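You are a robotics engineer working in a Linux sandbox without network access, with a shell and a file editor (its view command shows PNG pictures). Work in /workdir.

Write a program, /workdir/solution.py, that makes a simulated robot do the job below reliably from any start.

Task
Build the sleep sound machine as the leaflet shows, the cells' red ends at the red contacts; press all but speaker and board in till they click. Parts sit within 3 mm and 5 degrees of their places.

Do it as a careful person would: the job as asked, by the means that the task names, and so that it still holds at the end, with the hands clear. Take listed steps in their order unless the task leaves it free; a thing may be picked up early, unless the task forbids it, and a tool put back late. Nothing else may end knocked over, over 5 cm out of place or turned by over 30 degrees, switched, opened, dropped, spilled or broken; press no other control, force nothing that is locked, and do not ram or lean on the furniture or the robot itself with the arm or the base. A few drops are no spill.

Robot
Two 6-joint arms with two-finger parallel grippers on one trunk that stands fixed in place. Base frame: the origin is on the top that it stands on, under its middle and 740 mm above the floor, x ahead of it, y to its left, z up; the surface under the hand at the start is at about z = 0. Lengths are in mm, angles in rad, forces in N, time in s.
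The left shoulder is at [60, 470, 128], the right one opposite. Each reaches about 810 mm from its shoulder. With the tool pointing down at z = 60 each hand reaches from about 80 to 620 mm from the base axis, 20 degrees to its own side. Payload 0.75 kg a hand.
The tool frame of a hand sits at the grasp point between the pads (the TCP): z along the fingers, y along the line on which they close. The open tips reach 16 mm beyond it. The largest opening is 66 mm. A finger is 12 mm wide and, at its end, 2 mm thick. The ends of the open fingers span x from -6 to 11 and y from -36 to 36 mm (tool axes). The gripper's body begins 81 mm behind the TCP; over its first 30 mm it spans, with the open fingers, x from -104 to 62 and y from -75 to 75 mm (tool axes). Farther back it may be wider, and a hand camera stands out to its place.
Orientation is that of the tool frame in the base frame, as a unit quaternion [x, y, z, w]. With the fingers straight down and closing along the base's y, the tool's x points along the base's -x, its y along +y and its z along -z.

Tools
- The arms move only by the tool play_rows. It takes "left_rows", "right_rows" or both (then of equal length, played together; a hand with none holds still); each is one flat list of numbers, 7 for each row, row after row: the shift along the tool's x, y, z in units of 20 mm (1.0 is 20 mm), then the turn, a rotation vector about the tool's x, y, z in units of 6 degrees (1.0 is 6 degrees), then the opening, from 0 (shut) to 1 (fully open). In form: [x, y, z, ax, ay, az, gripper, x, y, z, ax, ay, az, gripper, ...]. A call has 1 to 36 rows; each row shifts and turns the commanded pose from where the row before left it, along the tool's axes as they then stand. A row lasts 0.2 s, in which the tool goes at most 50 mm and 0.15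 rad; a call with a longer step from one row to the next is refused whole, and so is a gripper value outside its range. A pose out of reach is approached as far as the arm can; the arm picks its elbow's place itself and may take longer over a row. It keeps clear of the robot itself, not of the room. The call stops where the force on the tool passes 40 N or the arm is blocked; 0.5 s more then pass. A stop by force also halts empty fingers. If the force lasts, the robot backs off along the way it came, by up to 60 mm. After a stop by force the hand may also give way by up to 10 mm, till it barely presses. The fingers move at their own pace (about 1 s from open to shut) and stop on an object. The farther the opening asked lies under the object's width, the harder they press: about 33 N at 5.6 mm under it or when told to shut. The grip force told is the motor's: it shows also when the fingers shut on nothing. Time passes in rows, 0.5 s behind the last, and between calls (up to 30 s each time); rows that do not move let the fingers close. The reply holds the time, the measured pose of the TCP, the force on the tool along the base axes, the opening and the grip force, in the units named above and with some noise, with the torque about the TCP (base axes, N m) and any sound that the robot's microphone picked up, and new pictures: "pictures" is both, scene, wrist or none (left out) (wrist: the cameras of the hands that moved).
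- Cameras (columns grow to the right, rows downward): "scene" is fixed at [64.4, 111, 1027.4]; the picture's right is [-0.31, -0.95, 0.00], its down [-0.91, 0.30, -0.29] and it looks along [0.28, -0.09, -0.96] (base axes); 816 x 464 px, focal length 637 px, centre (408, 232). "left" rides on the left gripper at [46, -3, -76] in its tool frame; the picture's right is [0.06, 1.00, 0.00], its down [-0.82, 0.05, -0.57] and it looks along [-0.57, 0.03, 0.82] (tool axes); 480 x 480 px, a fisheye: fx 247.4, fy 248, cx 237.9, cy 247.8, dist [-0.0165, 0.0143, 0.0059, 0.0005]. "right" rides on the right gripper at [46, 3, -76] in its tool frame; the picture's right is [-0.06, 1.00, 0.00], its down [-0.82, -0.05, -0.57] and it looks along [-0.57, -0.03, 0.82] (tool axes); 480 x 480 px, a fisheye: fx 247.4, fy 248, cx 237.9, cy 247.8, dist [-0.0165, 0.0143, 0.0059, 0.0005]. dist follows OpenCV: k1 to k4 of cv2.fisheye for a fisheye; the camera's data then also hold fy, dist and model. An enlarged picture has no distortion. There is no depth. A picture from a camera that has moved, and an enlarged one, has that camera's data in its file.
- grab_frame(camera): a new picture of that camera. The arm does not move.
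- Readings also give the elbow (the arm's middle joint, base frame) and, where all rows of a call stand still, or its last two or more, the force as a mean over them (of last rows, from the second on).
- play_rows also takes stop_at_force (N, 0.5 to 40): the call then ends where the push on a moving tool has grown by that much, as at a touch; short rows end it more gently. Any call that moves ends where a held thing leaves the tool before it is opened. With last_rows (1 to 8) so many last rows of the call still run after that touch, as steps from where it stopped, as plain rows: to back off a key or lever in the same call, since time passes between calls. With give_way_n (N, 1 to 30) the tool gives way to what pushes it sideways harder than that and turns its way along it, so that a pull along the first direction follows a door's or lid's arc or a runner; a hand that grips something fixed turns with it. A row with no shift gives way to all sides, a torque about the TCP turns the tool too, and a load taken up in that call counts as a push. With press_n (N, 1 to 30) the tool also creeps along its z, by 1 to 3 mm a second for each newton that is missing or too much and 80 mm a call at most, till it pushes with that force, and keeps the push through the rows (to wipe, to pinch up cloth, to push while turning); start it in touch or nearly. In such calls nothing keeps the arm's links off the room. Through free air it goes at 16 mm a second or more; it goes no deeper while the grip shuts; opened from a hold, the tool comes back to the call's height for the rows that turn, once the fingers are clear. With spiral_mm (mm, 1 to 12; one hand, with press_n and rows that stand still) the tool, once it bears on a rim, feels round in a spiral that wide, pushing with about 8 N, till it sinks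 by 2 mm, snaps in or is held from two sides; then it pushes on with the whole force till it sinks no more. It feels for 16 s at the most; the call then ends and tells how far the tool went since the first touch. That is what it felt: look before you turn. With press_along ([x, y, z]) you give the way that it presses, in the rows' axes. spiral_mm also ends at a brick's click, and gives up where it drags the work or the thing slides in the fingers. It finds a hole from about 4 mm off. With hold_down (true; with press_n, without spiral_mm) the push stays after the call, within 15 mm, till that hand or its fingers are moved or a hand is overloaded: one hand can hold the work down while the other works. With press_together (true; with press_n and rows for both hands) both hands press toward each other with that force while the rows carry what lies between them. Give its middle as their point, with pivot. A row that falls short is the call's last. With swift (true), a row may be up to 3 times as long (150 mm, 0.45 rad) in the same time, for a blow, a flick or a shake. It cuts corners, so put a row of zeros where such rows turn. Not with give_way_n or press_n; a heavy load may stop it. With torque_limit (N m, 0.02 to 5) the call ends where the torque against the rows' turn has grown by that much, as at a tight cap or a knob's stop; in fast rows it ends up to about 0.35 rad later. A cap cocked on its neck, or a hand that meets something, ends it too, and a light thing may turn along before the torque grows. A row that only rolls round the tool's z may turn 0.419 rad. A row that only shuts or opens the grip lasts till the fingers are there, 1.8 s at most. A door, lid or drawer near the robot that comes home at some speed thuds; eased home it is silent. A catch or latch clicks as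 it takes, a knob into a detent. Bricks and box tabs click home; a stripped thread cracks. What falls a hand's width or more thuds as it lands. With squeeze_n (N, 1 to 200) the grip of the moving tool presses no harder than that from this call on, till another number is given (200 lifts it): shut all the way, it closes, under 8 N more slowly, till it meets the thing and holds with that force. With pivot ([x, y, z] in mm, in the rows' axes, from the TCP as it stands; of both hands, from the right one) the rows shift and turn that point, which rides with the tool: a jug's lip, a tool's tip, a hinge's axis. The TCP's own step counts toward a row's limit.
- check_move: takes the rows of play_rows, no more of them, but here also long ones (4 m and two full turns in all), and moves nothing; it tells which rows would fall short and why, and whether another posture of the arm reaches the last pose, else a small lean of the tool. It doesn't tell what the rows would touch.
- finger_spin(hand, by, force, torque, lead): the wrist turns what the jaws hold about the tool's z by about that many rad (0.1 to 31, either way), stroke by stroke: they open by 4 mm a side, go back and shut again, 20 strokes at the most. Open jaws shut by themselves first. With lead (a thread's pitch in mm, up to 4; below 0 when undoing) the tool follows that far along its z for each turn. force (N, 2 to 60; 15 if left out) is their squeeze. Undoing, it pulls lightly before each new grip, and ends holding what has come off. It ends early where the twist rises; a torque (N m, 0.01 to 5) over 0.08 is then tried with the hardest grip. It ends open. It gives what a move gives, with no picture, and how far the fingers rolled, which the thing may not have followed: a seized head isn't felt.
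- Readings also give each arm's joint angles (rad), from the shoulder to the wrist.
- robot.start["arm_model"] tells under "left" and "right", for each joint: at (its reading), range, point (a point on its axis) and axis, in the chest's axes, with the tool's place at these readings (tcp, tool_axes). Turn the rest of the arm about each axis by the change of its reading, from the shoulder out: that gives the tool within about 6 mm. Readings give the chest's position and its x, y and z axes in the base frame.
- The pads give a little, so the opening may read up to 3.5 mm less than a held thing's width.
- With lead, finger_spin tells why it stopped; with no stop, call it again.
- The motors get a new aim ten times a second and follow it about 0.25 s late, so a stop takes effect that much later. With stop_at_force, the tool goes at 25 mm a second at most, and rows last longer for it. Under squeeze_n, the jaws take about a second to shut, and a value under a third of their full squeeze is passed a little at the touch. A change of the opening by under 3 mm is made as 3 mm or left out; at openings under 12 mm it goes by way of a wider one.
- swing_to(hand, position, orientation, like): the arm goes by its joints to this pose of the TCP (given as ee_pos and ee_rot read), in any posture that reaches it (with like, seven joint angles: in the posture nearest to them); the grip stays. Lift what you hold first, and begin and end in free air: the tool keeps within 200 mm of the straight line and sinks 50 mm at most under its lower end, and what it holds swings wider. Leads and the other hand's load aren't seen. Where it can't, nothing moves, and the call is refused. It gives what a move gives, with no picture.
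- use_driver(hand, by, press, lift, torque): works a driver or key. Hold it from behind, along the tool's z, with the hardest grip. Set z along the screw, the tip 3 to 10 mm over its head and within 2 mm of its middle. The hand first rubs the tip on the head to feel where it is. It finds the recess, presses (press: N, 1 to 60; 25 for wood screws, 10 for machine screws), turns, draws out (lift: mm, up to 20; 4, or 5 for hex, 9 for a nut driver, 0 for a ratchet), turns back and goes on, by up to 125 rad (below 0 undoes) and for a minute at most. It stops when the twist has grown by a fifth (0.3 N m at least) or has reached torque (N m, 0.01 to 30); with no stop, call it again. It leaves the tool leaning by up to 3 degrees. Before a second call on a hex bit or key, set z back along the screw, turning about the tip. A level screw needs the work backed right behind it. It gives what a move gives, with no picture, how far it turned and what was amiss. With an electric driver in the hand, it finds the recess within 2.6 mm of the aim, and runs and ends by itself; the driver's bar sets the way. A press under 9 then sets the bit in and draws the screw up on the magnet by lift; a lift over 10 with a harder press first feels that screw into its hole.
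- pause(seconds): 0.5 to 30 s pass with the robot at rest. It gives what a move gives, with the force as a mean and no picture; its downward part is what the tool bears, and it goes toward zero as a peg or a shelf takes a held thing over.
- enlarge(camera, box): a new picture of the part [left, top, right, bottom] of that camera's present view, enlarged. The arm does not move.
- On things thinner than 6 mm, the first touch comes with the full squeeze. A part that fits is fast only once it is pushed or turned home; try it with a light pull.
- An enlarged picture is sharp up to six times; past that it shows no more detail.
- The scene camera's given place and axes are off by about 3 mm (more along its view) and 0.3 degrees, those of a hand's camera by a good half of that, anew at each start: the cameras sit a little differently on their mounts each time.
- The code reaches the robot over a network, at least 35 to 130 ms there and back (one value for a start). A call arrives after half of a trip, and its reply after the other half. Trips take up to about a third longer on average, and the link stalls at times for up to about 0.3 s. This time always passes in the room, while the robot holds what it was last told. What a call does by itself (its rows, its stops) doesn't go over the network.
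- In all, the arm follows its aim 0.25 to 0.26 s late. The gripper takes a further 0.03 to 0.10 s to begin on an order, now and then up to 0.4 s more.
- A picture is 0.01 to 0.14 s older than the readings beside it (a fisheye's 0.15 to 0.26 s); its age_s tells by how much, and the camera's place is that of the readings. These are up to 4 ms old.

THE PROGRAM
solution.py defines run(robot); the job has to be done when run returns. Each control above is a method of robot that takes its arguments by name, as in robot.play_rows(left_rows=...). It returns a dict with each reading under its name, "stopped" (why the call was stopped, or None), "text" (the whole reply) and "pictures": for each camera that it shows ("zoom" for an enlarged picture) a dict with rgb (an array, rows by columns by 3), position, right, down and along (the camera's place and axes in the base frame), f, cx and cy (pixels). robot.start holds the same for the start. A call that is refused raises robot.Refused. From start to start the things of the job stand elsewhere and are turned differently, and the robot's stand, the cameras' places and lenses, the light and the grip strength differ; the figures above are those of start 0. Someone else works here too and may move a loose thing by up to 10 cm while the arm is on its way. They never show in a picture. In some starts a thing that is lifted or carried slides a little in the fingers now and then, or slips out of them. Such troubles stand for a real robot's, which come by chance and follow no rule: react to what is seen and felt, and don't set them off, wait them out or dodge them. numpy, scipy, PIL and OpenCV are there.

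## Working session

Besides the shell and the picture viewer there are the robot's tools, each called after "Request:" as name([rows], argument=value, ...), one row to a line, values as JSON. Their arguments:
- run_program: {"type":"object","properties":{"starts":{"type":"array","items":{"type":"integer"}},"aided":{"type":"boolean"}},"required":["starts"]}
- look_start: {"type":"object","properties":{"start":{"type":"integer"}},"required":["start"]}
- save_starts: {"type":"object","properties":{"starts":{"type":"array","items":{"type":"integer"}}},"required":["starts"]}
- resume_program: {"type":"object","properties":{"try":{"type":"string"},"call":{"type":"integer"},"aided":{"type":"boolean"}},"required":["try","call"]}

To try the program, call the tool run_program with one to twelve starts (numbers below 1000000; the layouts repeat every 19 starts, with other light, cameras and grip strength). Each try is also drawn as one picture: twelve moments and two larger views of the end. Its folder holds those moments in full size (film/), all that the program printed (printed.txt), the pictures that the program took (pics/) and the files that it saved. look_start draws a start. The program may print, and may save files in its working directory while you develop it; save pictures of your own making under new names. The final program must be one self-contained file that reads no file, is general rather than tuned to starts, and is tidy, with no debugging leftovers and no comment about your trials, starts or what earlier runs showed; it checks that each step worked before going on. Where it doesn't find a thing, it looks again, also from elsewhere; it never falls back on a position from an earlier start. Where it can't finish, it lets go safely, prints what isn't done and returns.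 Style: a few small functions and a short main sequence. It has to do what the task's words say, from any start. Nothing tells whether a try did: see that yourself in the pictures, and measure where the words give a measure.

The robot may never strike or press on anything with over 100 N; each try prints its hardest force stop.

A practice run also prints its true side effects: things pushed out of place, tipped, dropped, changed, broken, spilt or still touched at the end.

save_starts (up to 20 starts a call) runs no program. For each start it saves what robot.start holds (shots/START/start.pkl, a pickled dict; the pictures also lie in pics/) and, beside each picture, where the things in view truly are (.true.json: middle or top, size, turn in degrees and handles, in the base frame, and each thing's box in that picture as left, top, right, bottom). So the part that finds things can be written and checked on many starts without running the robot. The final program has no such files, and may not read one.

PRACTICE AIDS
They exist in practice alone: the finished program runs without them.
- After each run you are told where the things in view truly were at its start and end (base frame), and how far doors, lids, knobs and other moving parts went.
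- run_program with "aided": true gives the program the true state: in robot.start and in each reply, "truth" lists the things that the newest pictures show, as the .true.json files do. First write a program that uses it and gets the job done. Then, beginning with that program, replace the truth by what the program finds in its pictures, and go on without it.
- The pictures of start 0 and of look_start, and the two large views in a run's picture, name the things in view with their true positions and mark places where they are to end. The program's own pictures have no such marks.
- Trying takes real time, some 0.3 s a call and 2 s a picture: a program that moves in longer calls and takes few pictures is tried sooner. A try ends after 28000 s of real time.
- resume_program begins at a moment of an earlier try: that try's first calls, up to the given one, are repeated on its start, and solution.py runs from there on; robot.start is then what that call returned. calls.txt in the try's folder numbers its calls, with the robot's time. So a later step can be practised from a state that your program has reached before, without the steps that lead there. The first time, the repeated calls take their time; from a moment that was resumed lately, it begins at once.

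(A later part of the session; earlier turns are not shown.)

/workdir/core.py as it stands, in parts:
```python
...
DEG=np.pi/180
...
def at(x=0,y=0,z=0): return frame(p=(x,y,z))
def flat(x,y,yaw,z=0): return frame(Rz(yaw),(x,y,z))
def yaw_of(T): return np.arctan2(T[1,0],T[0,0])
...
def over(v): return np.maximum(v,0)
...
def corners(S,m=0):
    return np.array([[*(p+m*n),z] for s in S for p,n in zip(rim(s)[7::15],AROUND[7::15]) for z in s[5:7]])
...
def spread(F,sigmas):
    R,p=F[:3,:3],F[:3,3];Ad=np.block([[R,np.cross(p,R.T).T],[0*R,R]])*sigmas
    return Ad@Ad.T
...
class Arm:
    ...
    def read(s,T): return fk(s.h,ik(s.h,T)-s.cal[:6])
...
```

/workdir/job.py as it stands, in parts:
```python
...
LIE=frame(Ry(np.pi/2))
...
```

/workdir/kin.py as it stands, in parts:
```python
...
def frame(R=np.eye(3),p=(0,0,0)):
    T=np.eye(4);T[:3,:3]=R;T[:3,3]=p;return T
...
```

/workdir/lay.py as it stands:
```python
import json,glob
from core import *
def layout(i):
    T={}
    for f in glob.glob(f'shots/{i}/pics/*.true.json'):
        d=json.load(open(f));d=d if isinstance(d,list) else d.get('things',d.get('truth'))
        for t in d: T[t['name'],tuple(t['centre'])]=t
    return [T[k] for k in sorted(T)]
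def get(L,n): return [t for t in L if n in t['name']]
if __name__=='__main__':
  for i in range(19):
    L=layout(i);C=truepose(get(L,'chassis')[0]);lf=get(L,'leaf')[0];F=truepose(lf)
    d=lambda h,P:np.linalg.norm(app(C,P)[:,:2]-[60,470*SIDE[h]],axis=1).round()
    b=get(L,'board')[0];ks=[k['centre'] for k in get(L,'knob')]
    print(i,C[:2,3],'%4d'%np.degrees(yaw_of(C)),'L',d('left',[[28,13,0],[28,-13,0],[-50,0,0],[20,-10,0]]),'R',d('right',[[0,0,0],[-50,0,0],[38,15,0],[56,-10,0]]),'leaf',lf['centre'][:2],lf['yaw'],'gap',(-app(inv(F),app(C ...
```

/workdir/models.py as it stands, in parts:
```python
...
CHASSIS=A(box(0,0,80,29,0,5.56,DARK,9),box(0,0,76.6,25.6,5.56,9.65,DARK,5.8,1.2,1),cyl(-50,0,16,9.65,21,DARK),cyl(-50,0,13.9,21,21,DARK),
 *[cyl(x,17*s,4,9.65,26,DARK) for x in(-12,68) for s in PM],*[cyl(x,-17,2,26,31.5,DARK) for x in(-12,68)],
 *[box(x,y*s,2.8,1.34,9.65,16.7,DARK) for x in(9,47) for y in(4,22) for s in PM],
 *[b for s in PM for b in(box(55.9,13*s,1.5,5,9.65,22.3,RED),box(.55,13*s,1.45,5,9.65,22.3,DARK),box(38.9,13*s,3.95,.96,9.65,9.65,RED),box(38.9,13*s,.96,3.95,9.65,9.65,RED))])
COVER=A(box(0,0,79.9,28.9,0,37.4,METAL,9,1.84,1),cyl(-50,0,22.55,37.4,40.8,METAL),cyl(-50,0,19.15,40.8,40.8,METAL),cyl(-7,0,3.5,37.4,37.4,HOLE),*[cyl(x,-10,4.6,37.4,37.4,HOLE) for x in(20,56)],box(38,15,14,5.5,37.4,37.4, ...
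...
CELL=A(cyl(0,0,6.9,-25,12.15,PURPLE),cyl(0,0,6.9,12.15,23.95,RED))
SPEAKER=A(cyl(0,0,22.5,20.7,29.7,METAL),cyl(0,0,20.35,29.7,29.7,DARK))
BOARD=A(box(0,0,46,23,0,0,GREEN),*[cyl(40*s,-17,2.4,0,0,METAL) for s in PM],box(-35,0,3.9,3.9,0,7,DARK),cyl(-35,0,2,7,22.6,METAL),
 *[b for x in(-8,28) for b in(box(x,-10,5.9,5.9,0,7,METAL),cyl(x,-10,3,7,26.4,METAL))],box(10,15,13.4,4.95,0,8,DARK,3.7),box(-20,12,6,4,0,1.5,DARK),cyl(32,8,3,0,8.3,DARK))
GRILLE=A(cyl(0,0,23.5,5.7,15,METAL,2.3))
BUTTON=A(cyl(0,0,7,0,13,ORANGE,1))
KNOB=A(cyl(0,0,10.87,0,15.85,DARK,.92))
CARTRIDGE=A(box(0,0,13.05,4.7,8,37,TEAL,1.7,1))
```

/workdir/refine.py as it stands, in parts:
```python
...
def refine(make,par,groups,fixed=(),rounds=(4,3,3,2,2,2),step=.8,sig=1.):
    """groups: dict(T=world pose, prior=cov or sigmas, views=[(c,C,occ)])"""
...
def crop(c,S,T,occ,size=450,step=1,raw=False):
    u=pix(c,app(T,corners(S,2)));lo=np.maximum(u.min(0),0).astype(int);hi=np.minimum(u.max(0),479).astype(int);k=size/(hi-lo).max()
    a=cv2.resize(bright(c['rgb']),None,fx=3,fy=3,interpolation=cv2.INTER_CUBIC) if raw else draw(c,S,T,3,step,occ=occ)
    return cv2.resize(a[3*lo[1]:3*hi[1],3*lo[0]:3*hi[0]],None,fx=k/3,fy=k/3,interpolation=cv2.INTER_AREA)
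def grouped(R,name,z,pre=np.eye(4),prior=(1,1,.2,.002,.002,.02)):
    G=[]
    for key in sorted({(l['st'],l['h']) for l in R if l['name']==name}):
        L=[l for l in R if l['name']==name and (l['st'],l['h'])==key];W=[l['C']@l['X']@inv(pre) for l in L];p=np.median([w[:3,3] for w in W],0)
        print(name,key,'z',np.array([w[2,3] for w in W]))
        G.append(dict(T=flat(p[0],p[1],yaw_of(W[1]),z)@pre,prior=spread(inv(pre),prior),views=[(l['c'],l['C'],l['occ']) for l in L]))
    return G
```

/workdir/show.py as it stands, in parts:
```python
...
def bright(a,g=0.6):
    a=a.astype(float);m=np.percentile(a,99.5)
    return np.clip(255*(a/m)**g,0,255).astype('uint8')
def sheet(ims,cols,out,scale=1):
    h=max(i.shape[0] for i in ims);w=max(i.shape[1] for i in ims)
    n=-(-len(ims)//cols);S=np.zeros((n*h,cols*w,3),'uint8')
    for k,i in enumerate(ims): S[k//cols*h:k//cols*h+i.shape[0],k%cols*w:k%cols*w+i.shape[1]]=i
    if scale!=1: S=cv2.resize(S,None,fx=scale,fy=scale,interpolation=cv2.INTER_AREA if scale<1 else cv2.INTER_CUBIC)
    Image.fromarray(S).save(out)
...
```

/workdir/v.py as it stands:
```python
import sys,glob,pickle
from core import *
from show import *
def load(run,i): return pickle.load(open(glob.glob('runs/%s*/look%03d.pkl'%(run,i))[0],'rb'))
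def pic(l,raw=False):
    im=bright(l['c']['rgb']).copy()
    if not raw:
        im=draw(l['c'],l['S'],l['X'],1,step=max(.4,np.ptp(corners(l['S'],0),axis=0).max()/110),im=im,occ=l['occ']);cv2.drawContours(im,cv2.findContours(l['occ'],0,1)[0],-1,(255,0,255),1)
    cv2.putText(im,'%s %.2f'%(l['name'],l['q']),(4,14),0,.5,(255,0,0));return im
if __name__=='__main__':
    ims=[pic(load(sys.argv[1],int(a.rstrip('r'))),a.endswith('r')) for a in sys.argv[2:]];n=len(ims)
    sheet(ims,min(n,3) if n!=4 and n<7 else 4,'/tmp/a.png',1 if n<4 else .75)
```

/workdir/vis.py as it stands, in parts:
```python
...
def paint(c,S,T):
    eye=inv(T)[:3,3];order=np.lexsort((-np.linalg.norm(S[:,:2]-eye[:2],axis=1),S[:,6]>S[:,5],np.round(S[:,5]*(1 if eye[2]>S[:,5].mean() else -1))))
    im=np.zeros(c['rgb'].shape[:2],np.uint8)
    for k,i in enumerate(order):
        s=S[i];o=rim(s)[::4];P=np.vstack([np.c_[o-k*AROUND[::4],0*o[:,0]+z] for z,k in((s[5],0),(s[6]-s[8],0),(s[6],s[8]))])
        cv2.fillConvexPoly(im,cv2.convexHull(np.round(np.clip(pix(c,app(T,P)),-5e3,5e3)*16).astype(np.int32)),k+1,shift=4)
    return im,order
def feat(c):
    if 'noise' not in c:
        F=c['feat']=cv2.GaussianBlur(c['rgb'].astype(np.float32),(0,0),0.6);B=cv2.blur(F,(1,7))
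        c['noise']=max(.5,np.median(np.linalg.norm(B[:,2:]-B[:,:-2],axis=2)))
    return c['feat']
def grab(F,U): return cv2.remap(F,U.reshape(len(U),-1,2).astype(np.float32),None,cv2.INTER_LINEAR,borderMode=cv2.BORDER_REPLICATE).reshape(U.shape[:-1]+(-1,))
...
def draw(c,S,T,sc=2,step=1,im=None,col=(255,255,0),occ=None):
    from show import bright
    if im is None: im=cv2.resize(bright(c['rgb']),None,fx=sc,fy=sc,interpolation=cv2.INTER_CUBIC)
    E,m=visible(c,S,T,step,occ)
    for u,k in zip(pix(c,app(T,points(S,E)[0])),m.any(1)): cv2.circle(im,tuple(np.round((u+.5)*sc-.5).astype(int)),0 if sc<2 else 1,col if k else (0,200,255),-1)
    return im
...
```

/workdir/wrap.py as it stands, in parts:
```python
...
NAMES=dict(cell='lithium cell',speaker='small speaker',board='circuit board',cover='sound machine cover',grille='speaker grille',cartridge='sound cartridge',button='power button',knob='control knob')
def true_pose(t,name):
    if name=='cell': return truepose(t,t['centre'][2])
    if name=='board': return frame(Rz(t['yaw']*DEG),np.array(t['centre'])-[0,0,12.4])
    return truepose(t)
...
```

View /tmp/a.png

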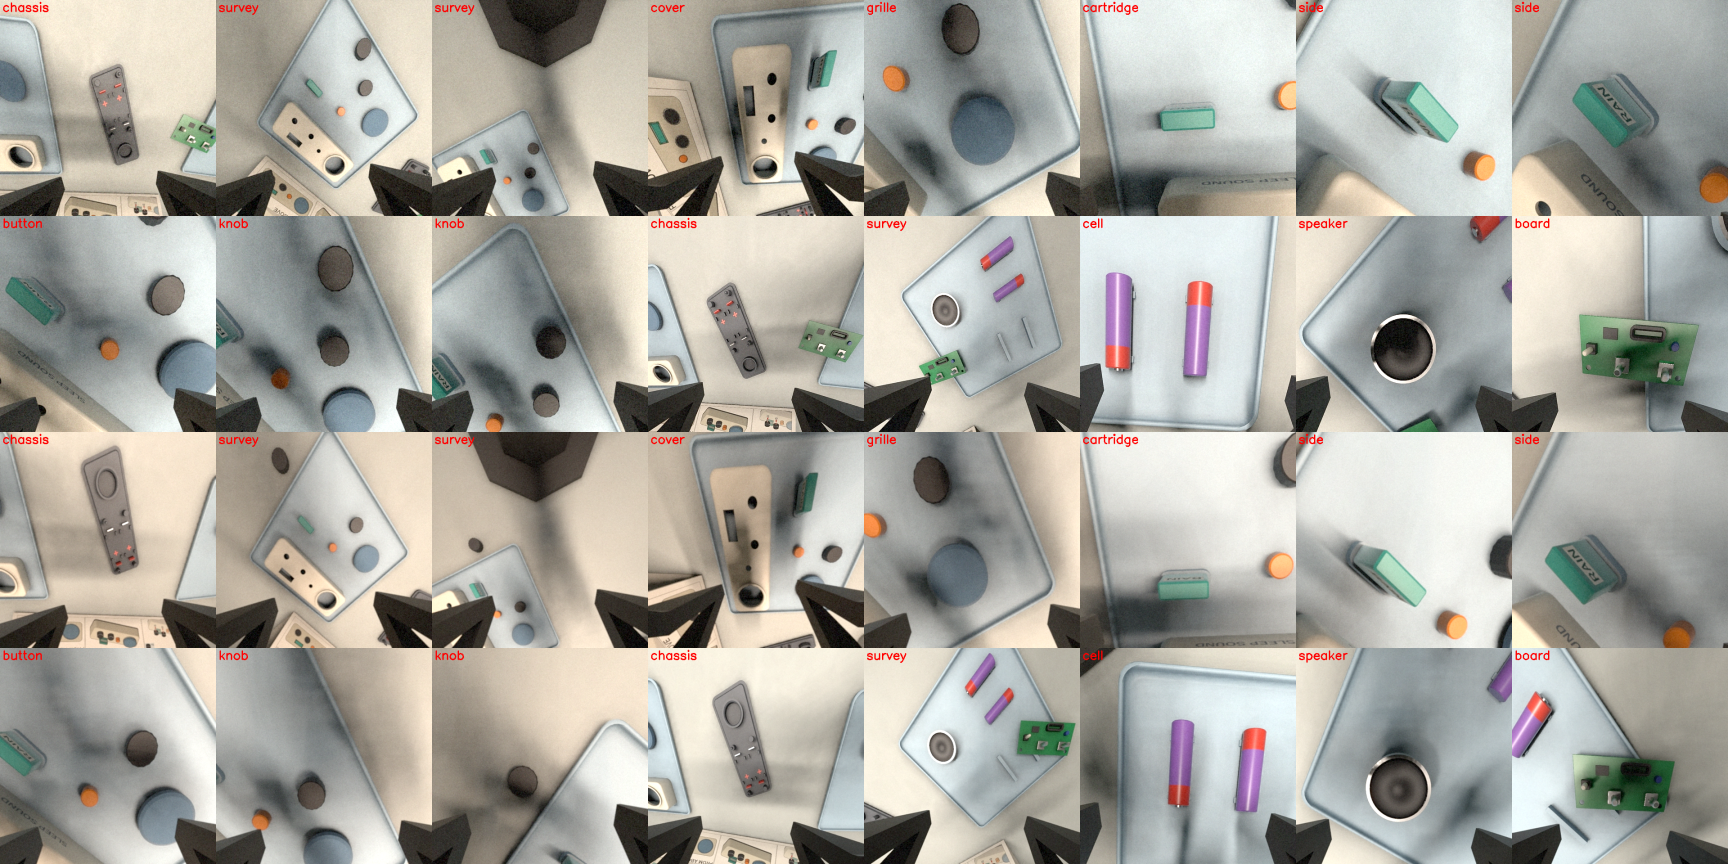

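```bash
cd /workdir; cat > find.py <<'E'
from core import *
from scipy import fft
# colour: red-green and blue-green log ratio against the table; least strength
HUES={RED:(1,0,.3),PURPLE:(.5,.87,.25),GREEN:(-.87,-.5,.07),TEAL:(-1,-.06,.2),ORANGE:(.73,-.68,.25),BLUE:(-.74,.67,.24),CREAM:(.65,-.76,.035)}
def chroma(rgb): L=np.log(rgb+4);return L[...,[0,2]]-L[...,1:2]
def likeness(rgb,white,m,size):
    if m==DARK:
        L=np.log(rgb.mean(2)+4);k=np.ones((int(size)|1,)*2,np.uint8);x=(cv2.morphologyEx(L,cv2.MORPH_CLOSE,k)-L)/.3
        x=np.minimum(x,2-np.linalg.norm(chroma(rgb)-white-[.02,.04],axis=2)/.11)
    else:
        a,b,least=HUES[m];c=chroma(rgb)-white;along=c@[a,b];x=np.minimum(along/least,2-np.abs(c@[-b,a])/(.3*np.abs(along)+.03))
    return np.clip(3*(x-1),-1,1).astype('f4')
def small(c,k):
    rgb=cv2.GaussianBlur(cv2.resize(c['rgb'].astype('f4'),None,fx=k,fy=k,interpolation=cv2.INTER_AREA),(0,0),.7)
    return dict(rgb=rgb,f=c['f']*k,cx=c['cx']*k,cy=c['cy']*k)
def ray(c,C,u,z):
    d=C[:3,:3]@[(u[0]+.5-c['cx'])/c['f'],(u[1]+.5-c['cy'])/c['f'],1];return C[:3,3]+d*(z-C[2,3])/min(d[2],-.1)
def spot(c,C,occ,white,S,M,colours,z,yaws,count=4,allowed=lambda p:True):
    c=small(c,1/3);seen=cv2.resize(occ,c['rgb'].shape[1::-1],interpolation=cv2.INTER_NEAREST)==0;N=len(seen)
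    P=app(M,corners(S));size=np.sort(np.ptp(P,axis=0)[:2]);mid=(P.max(0)+P.min(0))/2;scale=c['f']/(app(inv(C),ray(c,C,(N/2,N/2),z))[2])
    maps=[likeness(c['rgb'],white,m,1.9*size[0]*scale)*seen for m in colours];F=[fft.rfft2(m,(N+40,N+40)) for m in maps]
    blob=cv2.GaussianBlur(over(np.max(maps,0)),(0,0),max(1,np.sqrt(size.prod())*scale/4));v,u=np.nonzero((blob==cv2.dilate(blob,np.ones((7,7))))&(blob>.15));out=[]
    found=[p for p in(ray(c,C,(u[i],v[i]),z+mid[2]) for i in np.argsort(-blob[v,u])) if allowed(p)][:count]
    for p in found:
        tries=[];w=int(min(20,size[1]*scale*.4+2))
        for yaw in yaws:
            T=flat(p[0],p[1],yaw*DEG,z)@at(-mid[0],-mid[1]);im,order=paint(c,S,inv(C)@T@M);mat=np.r_[0,S[order,7]][im];body=(im>0).astype(np.uint8)
            ring=cv2.dilate(body,np.ones((int(4*scale)*2+3,)*2))-body;score=0
            for m,f in zip(colours,F): K=(mat==m)/max(1,(mat==m).sum())-ring/max(1,ring.sum());score=score+f*np.conj(fft.rfft2(K.astype('f4'),(N+40,N+40)))
            R=np.roll(fft.irfft2(score),(w,w),(0,1))[:2*w+1,:2*w+1]/2/len(colours);d=np.array(np.unravel_index(R.argmax(),R.shape))[::-1]-w
            p2=ray(c,C,pix(c,app(inv(C),p))+d,p[2]);tries.append((R.max(),yaw,at(*p2-p)@T))
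        out.append(max(tries,key=lambda t:t[:2]))
    return sorted(out,key=lambda t:-t[0])
E
cat > tf.py <<'E'
import pickle,glob,sys,time,re
from find import *
from job import LIE
from wrap import NAMES,true_pose
from lay import layout,get
COVER2=COVER.copy();COVER2[:2,7]=CREAM
GRILLE2=GRILLE.copy();GRILLE2[:,7]=BLUE
I=np.eye(4)
K=dict(chassis=(CHASSIS,I,[DARK],0,range(0,180,10)),cell=(CELL,LIE,[PURPLE,RED],11,range(0,360,10)),speaker=(SPEAKER,I,[DARK],4,[0]),board=(BOARD,I,[GREEN],14,range(0,180,10)),cover=(COVER2,I,[CREAM],4,range(0,180,10)),grille=(GRILLE2,I,[BLUE],4,[0]),cartridge=(CARTRIDGE,I,[TEAL],5,range(0,180,10)),button=(BUTTON,I,[ORANGE],4,[0]),knob=(KNOB,I,[DARK],3,[0]))
def views():
  for d in sorted(glob.glob('runs/018*')):
    st=int(d.split('start')[1]);L=layout(st%19);cal=[l for l in open(d+'/log.txt') if l.startswith('cal')];V=pickle.load(open(d+'/views.pkl','rb'))
    for h,l,k in(('right',cal[2],7),('left',cal[5],15)):
        x,y=map(float,re.findall(r'\[(.*?)\]',l)[3].split());yaw=float(l.split(']')[4].split()[0]);B=flat(x,y,yaw*DEG);t=get(L,'chassis')[0]['centre'];sh=np.array([60,470*SIDE[h],0.])
        W=at(*sh)@flat(0,0,np.arctan2(y-sh[1],x-60)-np.arctan2(t[1]-sh[1],t[0]-60))@at(*-sh)
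        lk=pickle.load(open(d+'/look%03d.pkl'%k,'rb'));u=pix(lk['c'],app(lk['X'],np.c_[rim(CHASSIS[0])+6*AROUND,np.zeros(180)]));white=np.median(chroma(grab(feat(lk['c']),u)),0)
        for j,v in enumerate(V):
            if v['h']==h: v.update(st=st,j=j,white=white,true={n:[W@true_pose(t,n) for t in get(L,n if n!='cover' else 'machine cover') if 'tray' not in t['name'] and (n!='speaker' or 'small' in t['name'])] for n in K});yield v
if __name__=='__main__':
  R={n:[] for n in K};Fa={n:[] for n in K};t0=time.time()
  for v in views():
    for n,(S,M,col,z,yaws) in K.items():
        if (n=='chassis')!=(v['tag']=='chassis') or (n!='chassis' and (n in('cell','speaker','board'))!=(v['h']=='left')) or v['tag'] not in('chassis','survey',n): continue
        out=spot(v['c'],v['C'],v['occ'],v['white'],S,M,col,z,yaws,allowed=lambda p:p[0]<470);used=set()
        for T in v['true'][n]:
            u=pix(v['c'],app(inv(v['C']),app(T@M,corners(S))));vis=((u>0)&(u<479)).all(1);vis[vis]&=v['occ'][u[vis,1].astype(int),u[vis,0].astype(int)]==0
            d=[np.hypot(*(o[2]-T)[:2,3]) for o in out];hit=d and min(d)<(35 if n=='chassis' else 15)
            if hit: used.add(np.argmin(d))
            if vis.mean()>.8:
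                if hit: o=out[np.argmin(d)];per=360 if n=='cell' else 180;R[n].append([o[0],min(d),abs((o[1]-yaw_of(T)/DEG+per/2)%per-per/2)*(len(yaws)>1)])
                if not hit or o[0]<.5: print('MISS' if not hit else 'weak',n,v['st'],v['j'],v['tag'],np.round(d),[round(float(o[0]),2) for o in out])
        Fa[n]+=[round(float(o[0]),2) for i,o in enumerate(out) if i not in used]
  for n in K: r=np.array(R[n]);print(n,len(r),'score',np.percentile(r[:,0],[0,10,50]),'dist',np.percentile(r[:,1],[50,90,100]),'yaw',np.percentile(r[:,2],[50,100]),'false',sorted(Fa[n])[::-1][:6])
  print(time.time()-t0)
E
python3 tf.py
```

```text
weak button 24 1 survey [3.] [0.44]
MISS cartridge 24 2 survey [] []
weak button 24 2 survey [4.] [0.48]
MISS knob 24 2 survey [179. 209. 254. 106.] [0.83, 0.53, 0.41, 0.4]
MISS cover 24 3 cover [ 25.  19. 209.] [0.62, 0.55, 0.29]
MISS chassis 25 0 chassis [ 51. 215.] [0.84, 0.22]
weak button 25 2 survey [9.] [0.38]
MISS cover 25 3 cover [ 44. 251.] [0.62, 0.24]
weak knob 25 10 knob [ 6. 51. 82. 47.] [0.47, 0.33, 0.2, 0.11]
MISS cover 29 3 cover [23. 44.] [0.62, 0.58]
weak button 32 1 survey [2.] [0.48]
weak button 32 2 survey [5.] [0.46]
weak knob 32 2 survey [171.   6. 193. 247.] [0.87, 0.49, 0.46, 0.39]
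MISS cover 32 3 cover [ 26.  22. 207.] [0.61, 0.57, 0.31]
MISS knob 32 10 knob [89. 60. 66. 69.] [0.74, 0.58, 0.46, 0.32]
MISS chassis 36 0 chassis [44.] [0.52]
MISS knob 36 2 survey [ 50. 202. 120. 107.] [0.76, 0.45, 0.45, 0.41]
MISS cover 36 3 cover [ 16.  48. 124. 227.] [0.66, 0.59, 0.55, 0.35]
MISS chassis 36 11 chassis [ 36. 227. 238.] [0.56, 0.3, 0.28]
chassis 13 score [0.57 0.65 0.69] dist [13.48 22.85 23.13] yaw [3.12 6.17] false [0.84, 0.56, 0.52, 0.44, 0.39, 0.37]
cell 32 score [0.73 0.77 0.82] dist [2.09 5.74 7.21] yaw [2.77 5.66] false [0.8, 0.79, 0.73]
speaker 14 score [0.74 0.75 0.79] dist [3.06 5.51 6.69] yaw [0. 0.] false [0.75, 0.59, 0.58, 0.58, 0.51, 0.5]
board 15 score [0.69 0.71 0.81] dist [3.99 6.95 7.49] yaw [1.44 5.04] false []
cover 11 score [0.51 0.53 0.6 ] dist [ 9.71 12.08 14.77] yaw [0.72 6.12] false [0.66, 0.62, 0.62, 0.62, 0.61, 0.59]
grille 18 score [0.76 0.77 0.8 ] dist [2.48 5.04 6.49] yaw [0. 0.] false [0.4]
cartridge 19 score [0.6  0.68 0.77] dist [3.18 5.56 6.08] yaw [2.13 9.44] false [0.78, 0.69, 0.68, 0.2]
button 20 score [0.38 0.46 0.66] dist [3.16 5.19 8.87] yaw [0. 0.] false [0.59]
knob 42 score [0.47 0.61 0.79] dist [3.25 6.2  7.86] yaw [0. 0.] false [0.74, 0.65, 0.63, 0.58, 0.57, 0.55]
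9.656114101409912
```

```bash
cd /workdir; cat > tv.py <<'E'
from tf import *
from show import *
want=[a.split(',') for a in sys.argv[1:]];ims=[];V=list(views())
for st,j,n in want:
    v=[v for v in V if v['st']==int(st) and v['j']==int(j)][0];S,M,col,z,yaws=K[n];c=v['c'];C=v['C']
    out=spot(c,C,v['occ'],v['white'],S,M,col,z,yaws,allowed=lambda p:p[0]<470);im=bright(c['rgb']).copy()
    for T in v['true'][n]: im=draw(c,S,inv(C)@T@M,1,2,im,(255,0,0))
    for o in out[:2]: im=draw(c,S,inv(C)@o[2]@M,1,2,im)
    s=small(c,1/3);size=np.ptp(app(M,corners(S)),axis=0)[:2].min();scale=s['f']/(app(inv(C),ray(s,C,(80,80),z))[2])
    m=likeness(s['rgb'],v['white'],col[0],1.9*size*scale);ims+=[im,cv2.resize(np.dstack([(m*127+128).astype('u1')]*3),(480,480))]
sheet(ims,6,'/tmp/a.png',.55)
E
python3 tv.py 24,2,knob 32,10,knob 36,2,knob 25,0,chassis 36,0,chassis 25,3,cover
```

```text
(no output)
```

View /tmp/a.png

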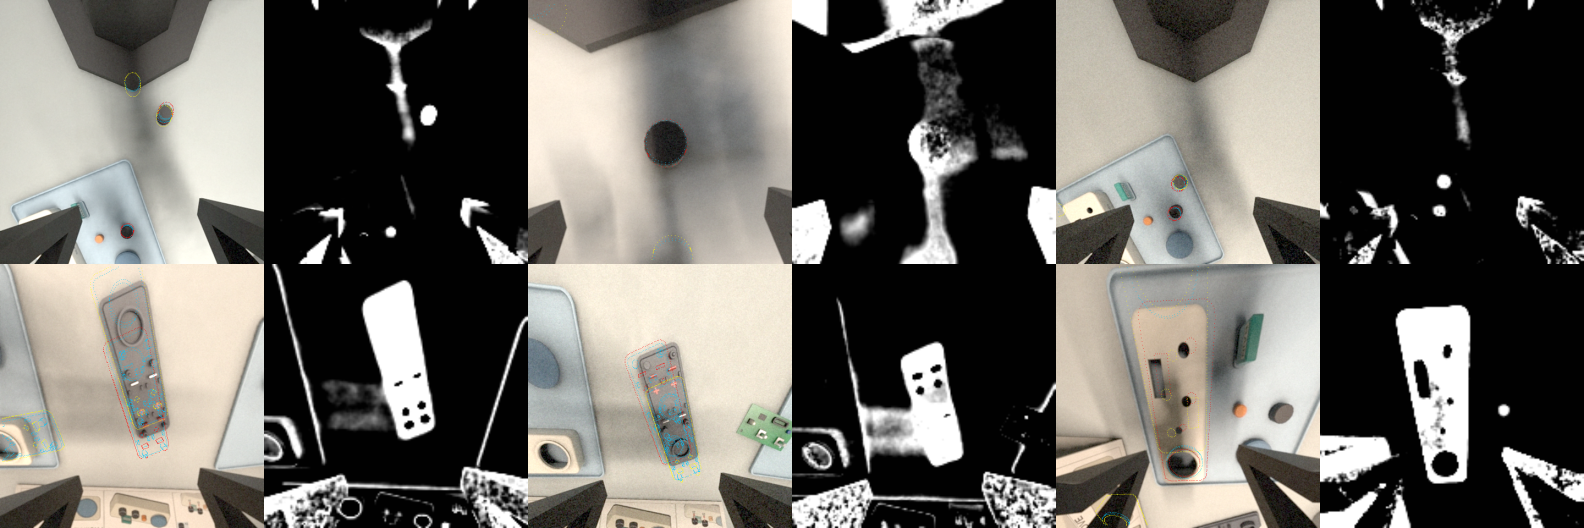

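```bash
cd /workdir; cat > find.py <<'E'
from core import *
from scipy import fft
# colour: red-green and blue-green log ratio against the table; least strength
HUES={RED:(1,0,.3),PURPLE:(.5,.87,.25),GREEN:(-.87,-.5,.07),TEAL:(-1,-.06,.2),ORANGE:(.73,-.68,.25),BLUE:(-.74,.67,.24),CREAM:(.65,-.76,.035)}
def chroma(rgb): L=np.log(rgb+4);return L[...,[0,2]]-L[...,1:2]
def likeness(rgb,white,m,size):
    if m==DARK:
        L=np.log(rgb.mean(2)+4);return np.minimum((cv2.morphologyEx(L,cv2.MORPH_CLOSE,np.ones((int(size)|1,)*2))-L)/.7,2)
    a,b,least=HUES[m];c=chroma(rgb)-white;along=c@[a,b];x=np.minimum(along/least,2-np.abs(c@[-b,a])/(.3*np.abs(along)+.03))
    return np.clip(1.5*x-1,0,1)
def top_view(c,C,occ,p,half,k):
    g=(np.arange(int(2*half*k))+.5)/k-half;X,Y=np.meshgrid(p[0]+g,p[1]-g);P=app(inv(C),np.dstack([X,Y,0*X+p[2]]));U=pix(c,P)
    rgb=grab(cv2.GaussianBlur(feat(c),(0,0),.45*c['f']/P[...,2].mean()/k),U);seen=(grab(occ,U)[...,0]==0)&(U>0).all(2)&(U<479).all(2)
    return dict(rgb=rgb,f=k*(C[2,3]-p[2]),cx=k*(half+C[0,3]-p[0]),cy=k*(half-C[1,3]+p[1])),frame(np.diag([1.,-1,-1]),C[:3,3]),seen
def spot(c,C,occ,white,S,M,colours,z,yaws,near,half,count=4,allowed=lambda p:True):
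    P=app(M,corners(S));size=np.sort(np.ptp(P,axis=0)[:2]);mid=(P.max(0)+P.min(0))/2;k=min(1.2,24/size[0]);half+=size[1]/2
    p0=np.r_[near[:2],z+mid[2]];top,V,seen=top_view(c,C,occ,p0,half,k);N=len(seen);band=cv2.getStructuringElement(cv2.MORPH_ELLIPSE,(9,9));pad=(fft.next_fast_len(N+int(size[1]*k)),)*2
    F=[fft.rfft2(likeness(top['rgb'],white,m,2*size[0]*k)*seen,pad) for m in colours];Fs=fft.rfft2(seen*1.,pad)
    def mean(f,mask):
        K=np.conj(fft.rfft2(mask.astype('f4'),pad));return fft.irfft2(f*K,pad)/np.maximum(fft.irfft2(Fs*K,pad),.6*mask.sum()+1e-3)
    def match(p):
        R=[]
        for yaw in yaws:
            im,order=paint(top,S,inv(V)@flat(p[0],p[1],yaw*DEG,z)@M);mat=np.r_[0,S[order,7]][im];masks=[(mat==m).astype(np.uint8) for m in colours]
            R.append(np.mean([mean(f,b-cv2.erode(b,band))-mean(f,cv2.dilate(b,band)-b) for f,b in zip(F,masks)],0))
        return np.max(R,0),np.argmax(R,0)
    u=fft.fftfreq(pad[0])*pad[0]/k;D=np.dstack(np.meshgrid(u,-u));R,_=match(p0);R[np.abs(D).max(2)>half-size[1]/2]=0;out=[]
    for _ in range(20):
        i=np.unravel_index(R.argmax(),pad);p=p0[:2]+D[i]
        if R[i]<.25 or len(out)==count: break
        R[np.linalg.norm(D-D[i],axis=2)<.7*size[1]]=0
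        if allowed(p):
            R2,Y=match(p);R2[np.abs(D).max(2)>12]=-1;j=np.unravel_index(R2.argmax(),pad);out.append((R2[j],yaws[Y[j]],flat(*p+D[j],yaws[Y[j]]*DEG,z)))
    return sorted(out,key=lambda t:-t[0])
E
sed -i "s/z,yaws,allowed=/z,yaws,np.array(v['p']),150 if v['tag']!=n or n=='chassis' else 50,allowed=/" tf.py tv.py
python3 - <<'E'
s=open('/workdir/tf.py').read()
s=s.replace("            if vis.mean()>.8:","            if vis.mean()>.8 and np.abs(T[:2,3]-v['p'][:2]).max()<(45 if v['tag']==n!='chassis' else 145):")
open('/workdir/tf.py','w').write(s)
E
python3 tf.py
```

```text
MISS cover 19 1 survey [46.] [0.38]
MISS cover 19 3 cover [43.] [0.46]
weak cover 24 1 survey [  7. 135.] [0.48, 0.23]
weak button 24 1 survey [4.] [0.49]
MISS cartridge 24 2 survey [] []
MISS cover 24 3 cover [45.] [0.52]
weak cover 25 1 survey [  8. 143.] [0.47, 0.24]
weak cover 28 1 survey [  3. 103.] [0.39, 0.19]
weak cover 29 1 survey [6.] [0.44]
weak cover 30 1 survey [2.] [0.44]
weak board 30 12 survey [7.] [0.47]
weak board 30 15 board [5.] [0.48]
weak cover 32 1 survey [  6. 131.] [0.44, 0.27]
MISS cover 32 3 cover [45.] [0.57]
chassis 16 score [0.69 0.71 0.78] dist [11.12 18.56 32.06] yaw [ 3.01 10.29] false [0.48, 0.45, 0.45, 0.44, 0.44, 0.43]
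cell 29 score [0.68 0.73 0.8 ] dist [2.08 5.97 6.13] yaw [2.71 5.66] false [0.45, 0.44, 0.44, 0.44, 0.44, 0.44]
speaker 14 score [0.98 1.02 1.1 ] dist [2.49 4.86 6.56] yaw [0. 0.] false [0.84, 0.76, 0.69, 0.62, 0.61, 0.6]
board 15 score [0.47 0.49 0.57] dist [3.82 7.24 8.09] yaw [2.83 8.56] false []
cover 12 score [0.39 0.44 0.49] dist [4.59 6.83 7.86] yaw [0.72 5.  ] false [0.57, 0.52, 0.46, 0.38, 0.33, 0.3]
grille 18 score [0.65 0.7  0.73] dist [2.38 4.69 7.32] yaw [0. 0.] false []
cartridge 16 score [0.52 0.56 0.68] dist [1.98 5.75 5.98] yaw [0.87 5.  ] false [0.59, 0.57, 0.55, 0.43]
button 20 score [0.49 0.52 0.69] dist [3.11 5.07 6.72] yaw [0. 0.] false []
knob 44 score [0.68 0.87 0.99] dist [2.89 5.68 7.41] yaw [0. 0.] false [1.01, 0.71, 0.67, 0.66, 0.64, 0.63]
86.07395935058594
```

```bash
cd /workdir; sed -i 's/\[GREEN\],14,range(0,180,10)/[GREEN],14,range(0,360,10)/; s/\[CREAM\],4,range(0,180,10)/[CREAM],4,range(0,360,10)/' tf.py; cat > tb.py <<'E'
from tf import *
from show import *
from refine import crop
def ray_prior(X,sig,along):
    d=X[:3,:3].T@X[:3,3];d=np.r_[d/np.linalg.norm(d),0,0,0];return np.diag(np.square(sig))+np.outer(d,d)*along**2
if __name__=='__main__':
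  ims=[];out=[]
  for v in views():
    if v['h']=='left' and v['tag'] in('survey','board'):
        n='board';S,M,col,z,yaws=K[n];c,C=v['c'],v['C']
        o=spot(c,C,v['occ'],v['white'],S,M,col,z,yaws,np.array(v['p']),150)[0];X=inv(C)@o[2];t0=time.time();res=[]
        for k in range(3):
            X1,f=fit(c,S,X,ray_prior(X,[2,2,2,.15,.12,.06],8),1.2,v['occ'],300);X1,f=fit(c,S,X1,ray_prior(X1,[1,1,1,.04,.04,.02],3),1,v['occ']);res.append((f['q'],k,X1))
        X1=max(res)[2];W=C@X1;t=get(layout(v['st']%19),'board')[0]
        print(v['st'],v['tag'],np.array([r[0] for r in res]),W[:3,3],'tilt %.1f'%(np.arccos(W[2,2])/DEG),t['tilt'],'yaw %.1f'%((yaw_of(W)-yaw_of(v['true'][n][0]))/DEG),'zc %.1f'%app(W,[0,0,12.4])[2],t['centre'][2],'%.1fs'%(time.time()-t0))
        out.append(dict(st=v['st'],h='left',name=n,C=C,X=X1,c=c,occ=v['occ'],tag=v['tag']))
        if v['tag']=='board': ims.append(crop(c,S,X1,v['occ'],420,.7))
  sheet(ims,4,'/tmp/a.png');pickle.dump(out,open('/tmp/boards.pkl','wb'))
E
python3 tb.py
```

```text
19 survey [0.87 0.87 0.87] [372.94 351.41  10.9 ] tilt 12.6 13 yaw -0.0 zc 23.0 25.0 0.9s
19 board [0.78 0.78 0.78] [372.1  351.47  12.26] tilt 13.5 13 yaw 0.1 zc 24.3 25.0 1.0s
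24 survey [0.69 0.69 0.69] [346.38 226.21  15.43] tilt 2.9 5 yaw -0.0 zc 27.8 23.0 1.0s
24 board [0.67 0.67 0.67] [347.56 225.33  10.  ] tilt 5.2 5 yaw -0.1 zc 22.4 23.0 1.0s
25 survey [0.84 0.84 0.84] [318.89 390.77  12.91] tilt 3.4 4 yaw 0.2 zc 25.3 27.0 1.0s
25 board [0.73 0.73 0.73] [318.59 390.91  13.  ] tilt 3.6 4 yaw 0.2 zc 25.4 27.0 1.0s
28 survey [0.7 0.7 0.7] [398.81 221.71  11.4 ] tilt 4.9 6 yaw -0.1 zc 23.8 27.0 0.9s
28 board [0.74 0.74 0.74] [397.56 222.2   13.26] tilt 5.8 6 yaw -0.1 zc 25.6 27.0 1.0s
29 survey [0.81 0.81 0.81] [383.93 133.59  12.72] tilt 8.2 9 yaw -1.4 zc 25.0 22.0 1.0s
29 board [0.65 0.65 0.65] [386.13 132.44   8.71] tilt 9.1 9 yaw -0.1 zc 21.0 22.0 1.1s
30 survey [0.87 0.87 0.87] [298.42 386.77   8.42] tilt 19.3 20 yaw 0.9 zc 20.1 21.0 1.0s
30 board [0.9 0.9 0.9] [299.34 387.01   8.86] tilt 19.2 20 yaw 0.8 zc 20.6 21.0 1.1s
32 survey [1.01 1.01 1.01] [321.61 335.02  16.73] tilt 1.9 0 yaw -1.2 zc 29.1 28.0 1.0s
32 board [0.87 0.87 0.87] [321.49 335.02  14.54] tilt 0.2 0 yaw -1.2 zc 26.9 28.0 1.1s
36 survey [0.86 0.86 0.86] [287.32 176.94  10.61] tilt 11.3 11 yaw 0.2 zc 22.8 23.0 0.9s
36 board [0.8 0.8 0.8] [286.83 176.58  10.39] tilt 11.0 11 yaw 0.3 zc 22.6 23.0 1.1s
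```

View /tmp/a.png

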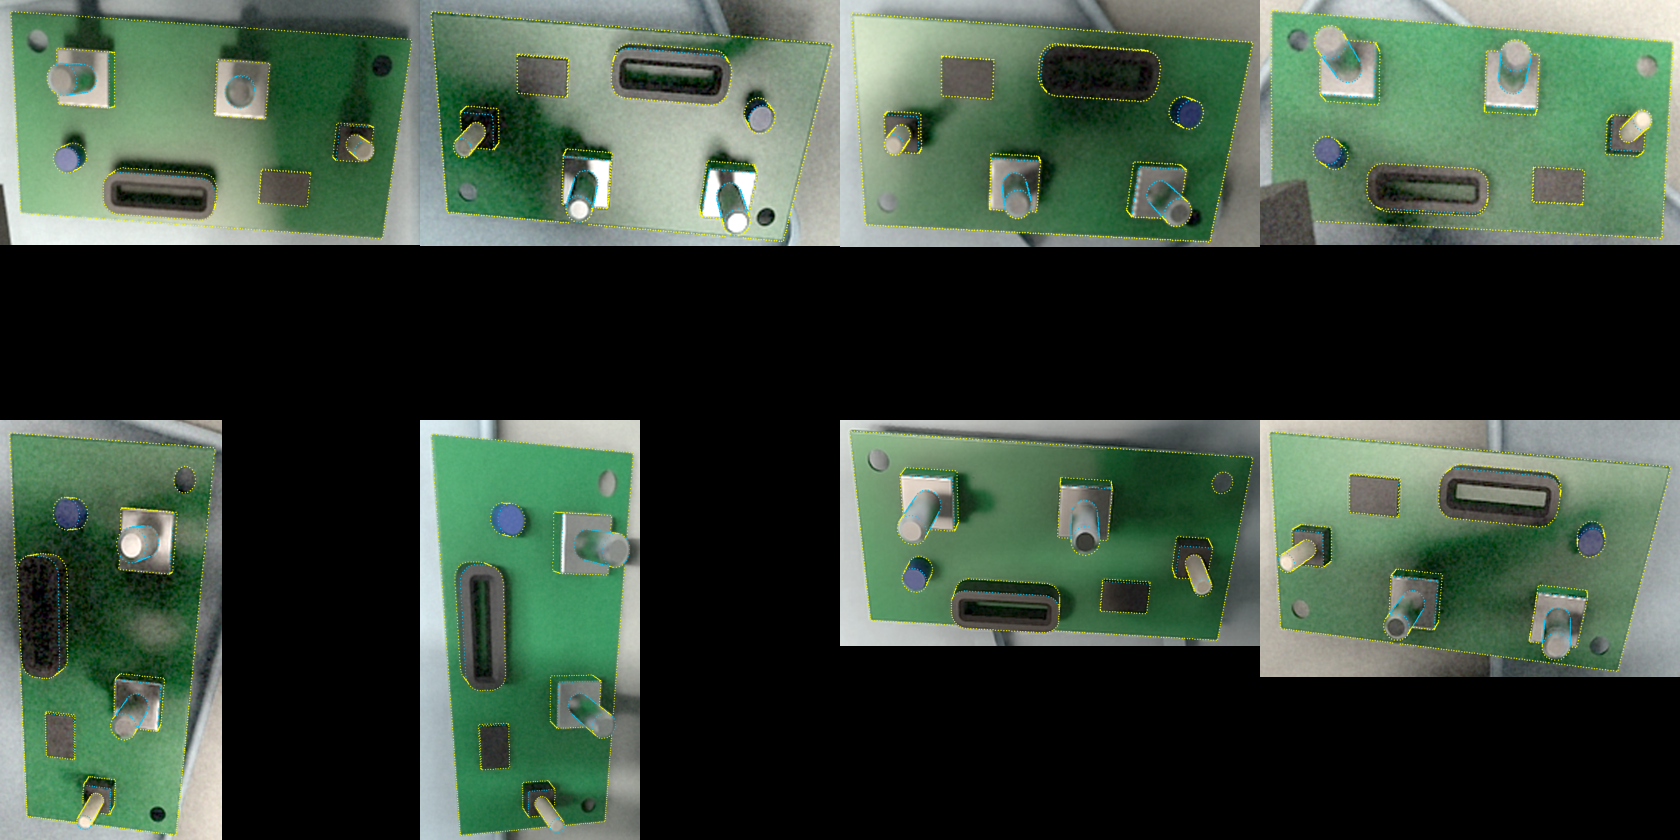

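```bash
cd /workdir; cat > tl.py <<'E'
from tb import *
SIG=dict(chassis=(3,15,.07),board=(2,8,.13))
def locate(v,n):
    S,M,col,z,yaws=K[n];c,C=v['c'],v['C'];out=[];step=max(.5,np.ptp(corners(S),axis=0).max()/90);lat,along,tilt=SIG.get(n,(1.5,2.5,.005))
    for sc,yaw,T in spot(c,C,v['occ'],v['white'],S,M,col,z,yaws,np.array(v['p']),150 if v['tag']!=n or n=='chassis' else 50,3,lambda p:p[0]<470):
        res=[]
        for flip in((0,180) if n in('chassis','board') else(0,)):
            X=inv(C)@T@flat(0,0,flip*DEG)@M;d=np.r_[X[:3,:3].T@X[:3,3]/np.linalg.norm(X[:3,3]),0,0,0]
            cov=spread(inv(M),[lat,lat,.3,tilt,tilt,.07])+np.outer(d,d)*along**2
            X,f=fit(c,S,X,cov,step,v['occ'],200);X,f=fit(c,S,X,cov/9,step,v['occ'],60);res.append((f['q'],flip,X))
        q,_,X=max(res);out.append((sc,q,min(res)[0],C@X@inv(M),X))
    return out
if __name__=='__main__':
  R={n:[] for n in K};Fa={n:[] for n in K};ims=[];keep=[]
  for v in views():
    for n in sys.argv[1:]:
        if (n=='chassis')!=(v['tag']=='chassis') or (n!='chassis' and (n in('cell','speaker','board'))!=(v['h']=='left')) or v['tag'] not in('chassis','survey',n,'side'*(n=='cartridge')): continue
        for sc,q,q2,W,X in locate(v,n):
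            d=[np.hypot(*(W-T)[:2,3]) for T in v['true'][n]];T=v['true'][n][np.argmin(d)];per=180 if n=='cartridge' else 360
            if min(d)<(35 if n=='chassis' else 12):
                R[n].append([sc,q,q-q2,min(d),W[2,3]-T[2,3],abs(((yaw_of(W)-yaw_of(T))/DEG+per/2)%per-per/2)*(len(K[n][4])>1)]);keep.append(dict(st=v['st'],h=v['h'],name=n,C=v['C'],X=X,c=v['c'],occ=v['occ'],tag=v['tag'],q=q))
                if q<.4 or R[n][-1][-1]>5: print('weak',n,v['st'],v['j'],v['tag'],np.array(R[n][-1]))
                if n=='cartridge' and v['tag']!='survey' and len(ims)<12: ims.append(crop(v['c'],K[n][0],X,v['occ'],280,.5))
            else: Fa[n].append((round(float(sc+q),2),round(float(q),2),v['st'],v['j']))
  for n in sys.argv[1:]: r=np.array(R[n]);print(n,len(r),'q',np.percentile(r[:,1],[0,10,50]),'sum',np.percentile(r[:,0]+r[:,1],[0,10]),'margin %.2f'%r[:,2].min(),'dz',np.percentile(r[:,4],[0,50,100]),'yaw',np.percentile(r[:,5],[50,100]),'false',sorted(Fa[n])[::-1][:5])
  if ims: sheet(ims,6,'/tmp/a.png')
  pickle.dump(keep,open('/tmp/keep_%s.pkl'%sys.argv[1],'wb'))
E
export OMP_NUM_THREADS=1; (python3 tl.py chassis cell speaker board > /tmp/o1 &  python3 tl.py cartridge cover grille button knob > /tmp/o2; wait); cat /tmp/o1 /tmp/o2
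```

```text
weak cell 28 13 cell [ 0.78  0.35  0.    5.47 -4.35  0.4 ]
weak chassis 36 11 chassis [ 0.82  0.83  0.29  5.82 -2.36  6.52]
chassis 16 q [0.64 0.71 0.84] sum [1.44 1.46] margin 0.21 dz [-3.84  0.94  7.05] yaw [1.58 6.52] false [(1.04, 0.73, 30, 11), (0.91, 0.59, 25, 0), (0.8, 0.32, 29, 0), (0.76, 0.31, 36, 0), (0.73, 0.31, 24, 0)]
cell 32 q [0.35 0.73 0.94] sum [1.12 1.47] margin 0.00 dz [-4.35 -0.42  2.27] yaw [0.15 1.39] false [(1.13, 0.69, 32, 13), (1.01, 0.6, 30, 12), (1.0, 0.56, 24, 13), (0.96, 0.52, 25, 13), (0.95, 0.52, 29, 12)]
speaker 16 q [1.15 1.16 1.23] sum [2.19 2.2 ] margin 0.00 dz [-1.89 -1.09  0.02] yaw [0. 0.] false [(1.28, 0.45, 29, 12), (1.27, 0.51, 32, 12), (0.94, 0.34, 19, 12), (0.93, 0.36, 24, 12), (0.92, 0.3, 19, 12)]
board 16 q [0.65 0.68 0.81] sum [1.2 1.3] margin 0.27 dz [-3.18 -0.47  4.8 ] yaw [0.23 1.45] false []
weak cartridge 19 6 side [0.53 0.24 0.   8.6  2.67 3.65]
weak cartridge 32 2 survey [ 0.39  0.31  0.    8.65 -4.77 78.49]
weak grille 36 4 grille [0.75 0.4  0.   4.83 0.16 0.  ]
weak cartridge 36 7 side [0.55 0.38 0.   5.91 0.16 0.4 ]
cartridge 47 q [0.24 0.52 0.71] sum [0.7  0.97] margin 0.00 dz [-7.74 -4.16  6.82] yaw [ 0.56 78.49] false [(0.71, 0.28, 32, 2)]
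cover 16 q [0.59 0.65 0.84] sum [1.27 1.35] margin 0.00 dz [-2.24 -0.92  0.66] yaw [0.64 1.36] false [(0.8, 0.32, 24, 1), (0.71, 0.21, 36, 1), (0.5, 0.21, 32, 1), (0.47, 0.18, 30, 2), (0.45, 0.12, 25, 1)]
grille 24 q [0.4  0.51 0.69] sum [1.15 1.18] margin 0.00 dz [-0.84  0.87 14.43] yaw [0. 0.] false []
button 20 q [0.7  0.75 0.94] sum [1.31 1.36] margin 0.00 dz [-9.32 -2.53  1.23] yaw [0. 0.] false []
knob 48 q [0.49 0.77 0.96] sum [1.22 1.63] margin 0.00 dz [-7.76 -1.05  3.92] yaw [0. 0.] false [(1.16, 0.45, 30, 1), (1.13, 0.53, 19, 1), (1.1, 0.43, 29, 1), (1.05, 0.39, 24, 1), (1.03, 0.42, 32, 1)]
```

View /tmp/a.png

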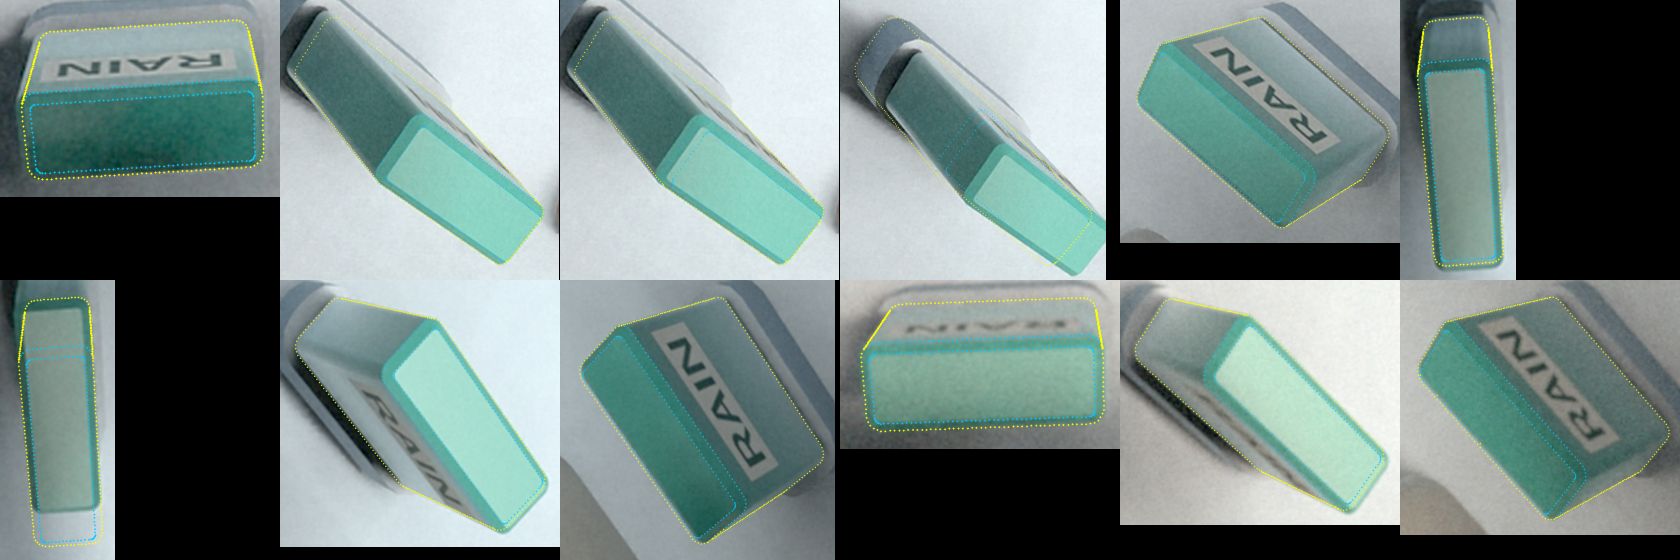

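```bash
cd /workdir; sed -i 's/SIG.get(n,(1.5,2.5,.005))/SIG.get(n,(1.5,.3,.005))/' tl.py; export OMP_NUM_THREADS=1; python3 tl.py cartridge; cat > /tmp/r.py <<'E'
import sys;sys.path.insert(0,'/workdir')
from refine import *
R=[l for l in pickle.load(open('/tmp/keep_cartridge.pkl','rb')) if l['tag']!='survey' and l['q']>.35]
G=grouped(R,'cartridge',5,prior=(1,1,.3,.003,.003,.02))
mk=lambda a,b,r,z0,z1,c:A(box(0,0,a,b,z0,z1,TEAL,r,c))
p,S,out=refine(mk,dict(a=13.05,b=4.7,r=1.7,z0=8,z1=37,c=1),G,fixed=('z1',),rounds=(6,5,4,3,3,2,2),step=.5)
sheet([crop(c,S,T,occ,280,.5) for c,T,occ in out[:12]],6,'/tmp/a.png')
E
python3 /tmp/r.py | tail -4
```

```text
weak cartridge 19 6 side [0.53 0.22 0.   7.26 0.08 3.56]
weak cartridge 28 6 side [0.44 0.24 0.   7.05 0.21 3.93]
weak cartridge 28 6 side [0.43 0.23 0.   4.67 0.04 9.9 ]
weak cartridge 32 2 survey [ 0.39  0.29  0.    9.72 -0.18 78.37]
weak cartridge 32 6 side [ 0.39  0.25  0.    9.59 -1.02  1.31]
weak cartridge 36 7 side [0.55 0.38 0.   5.91 0.11 0.4 ]
cartridge 47 q [0.22 0.35 0.61] sum [0.64 0.86] margin 0.00 dz [-3.26 -0.95  0.79] yaw [ 0.69 78.37] false [(0.72, 0.29, 32, 2)]
cartridge (32, 'right') z [3.03 3.92 3.77 4.01]
cartridge (36, 'right') z [3.32 3.52 5.11]
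w 0.55 a=13.02(0.01), b=4.52(0.01), r=1.78(0.04), z0=8.46(0.12), c=1.00(0.01)
    [-0.73  0.21 -0.71 -0.02  0.01  0.56]    [-0.68  0.01 -0.66 -0.1   0.05  0.  ]    [ 0.2  -0.1   0.39 -0.    0.04 -0.14]    [-0.12 -0.03 -1.01  0.04 -0.1   1.  ]    [-0.18  0.47  0.21 -0.01 -0.15 -0.03]    [-0.75  0.12 -0.3  -0.19 -0.02 -0.13]    [-0.45  0.03 -0.72 -0.07 -0.06  0.09]    [ 0.01  0.03  0.08  0.01  0.06 -0.25]
```

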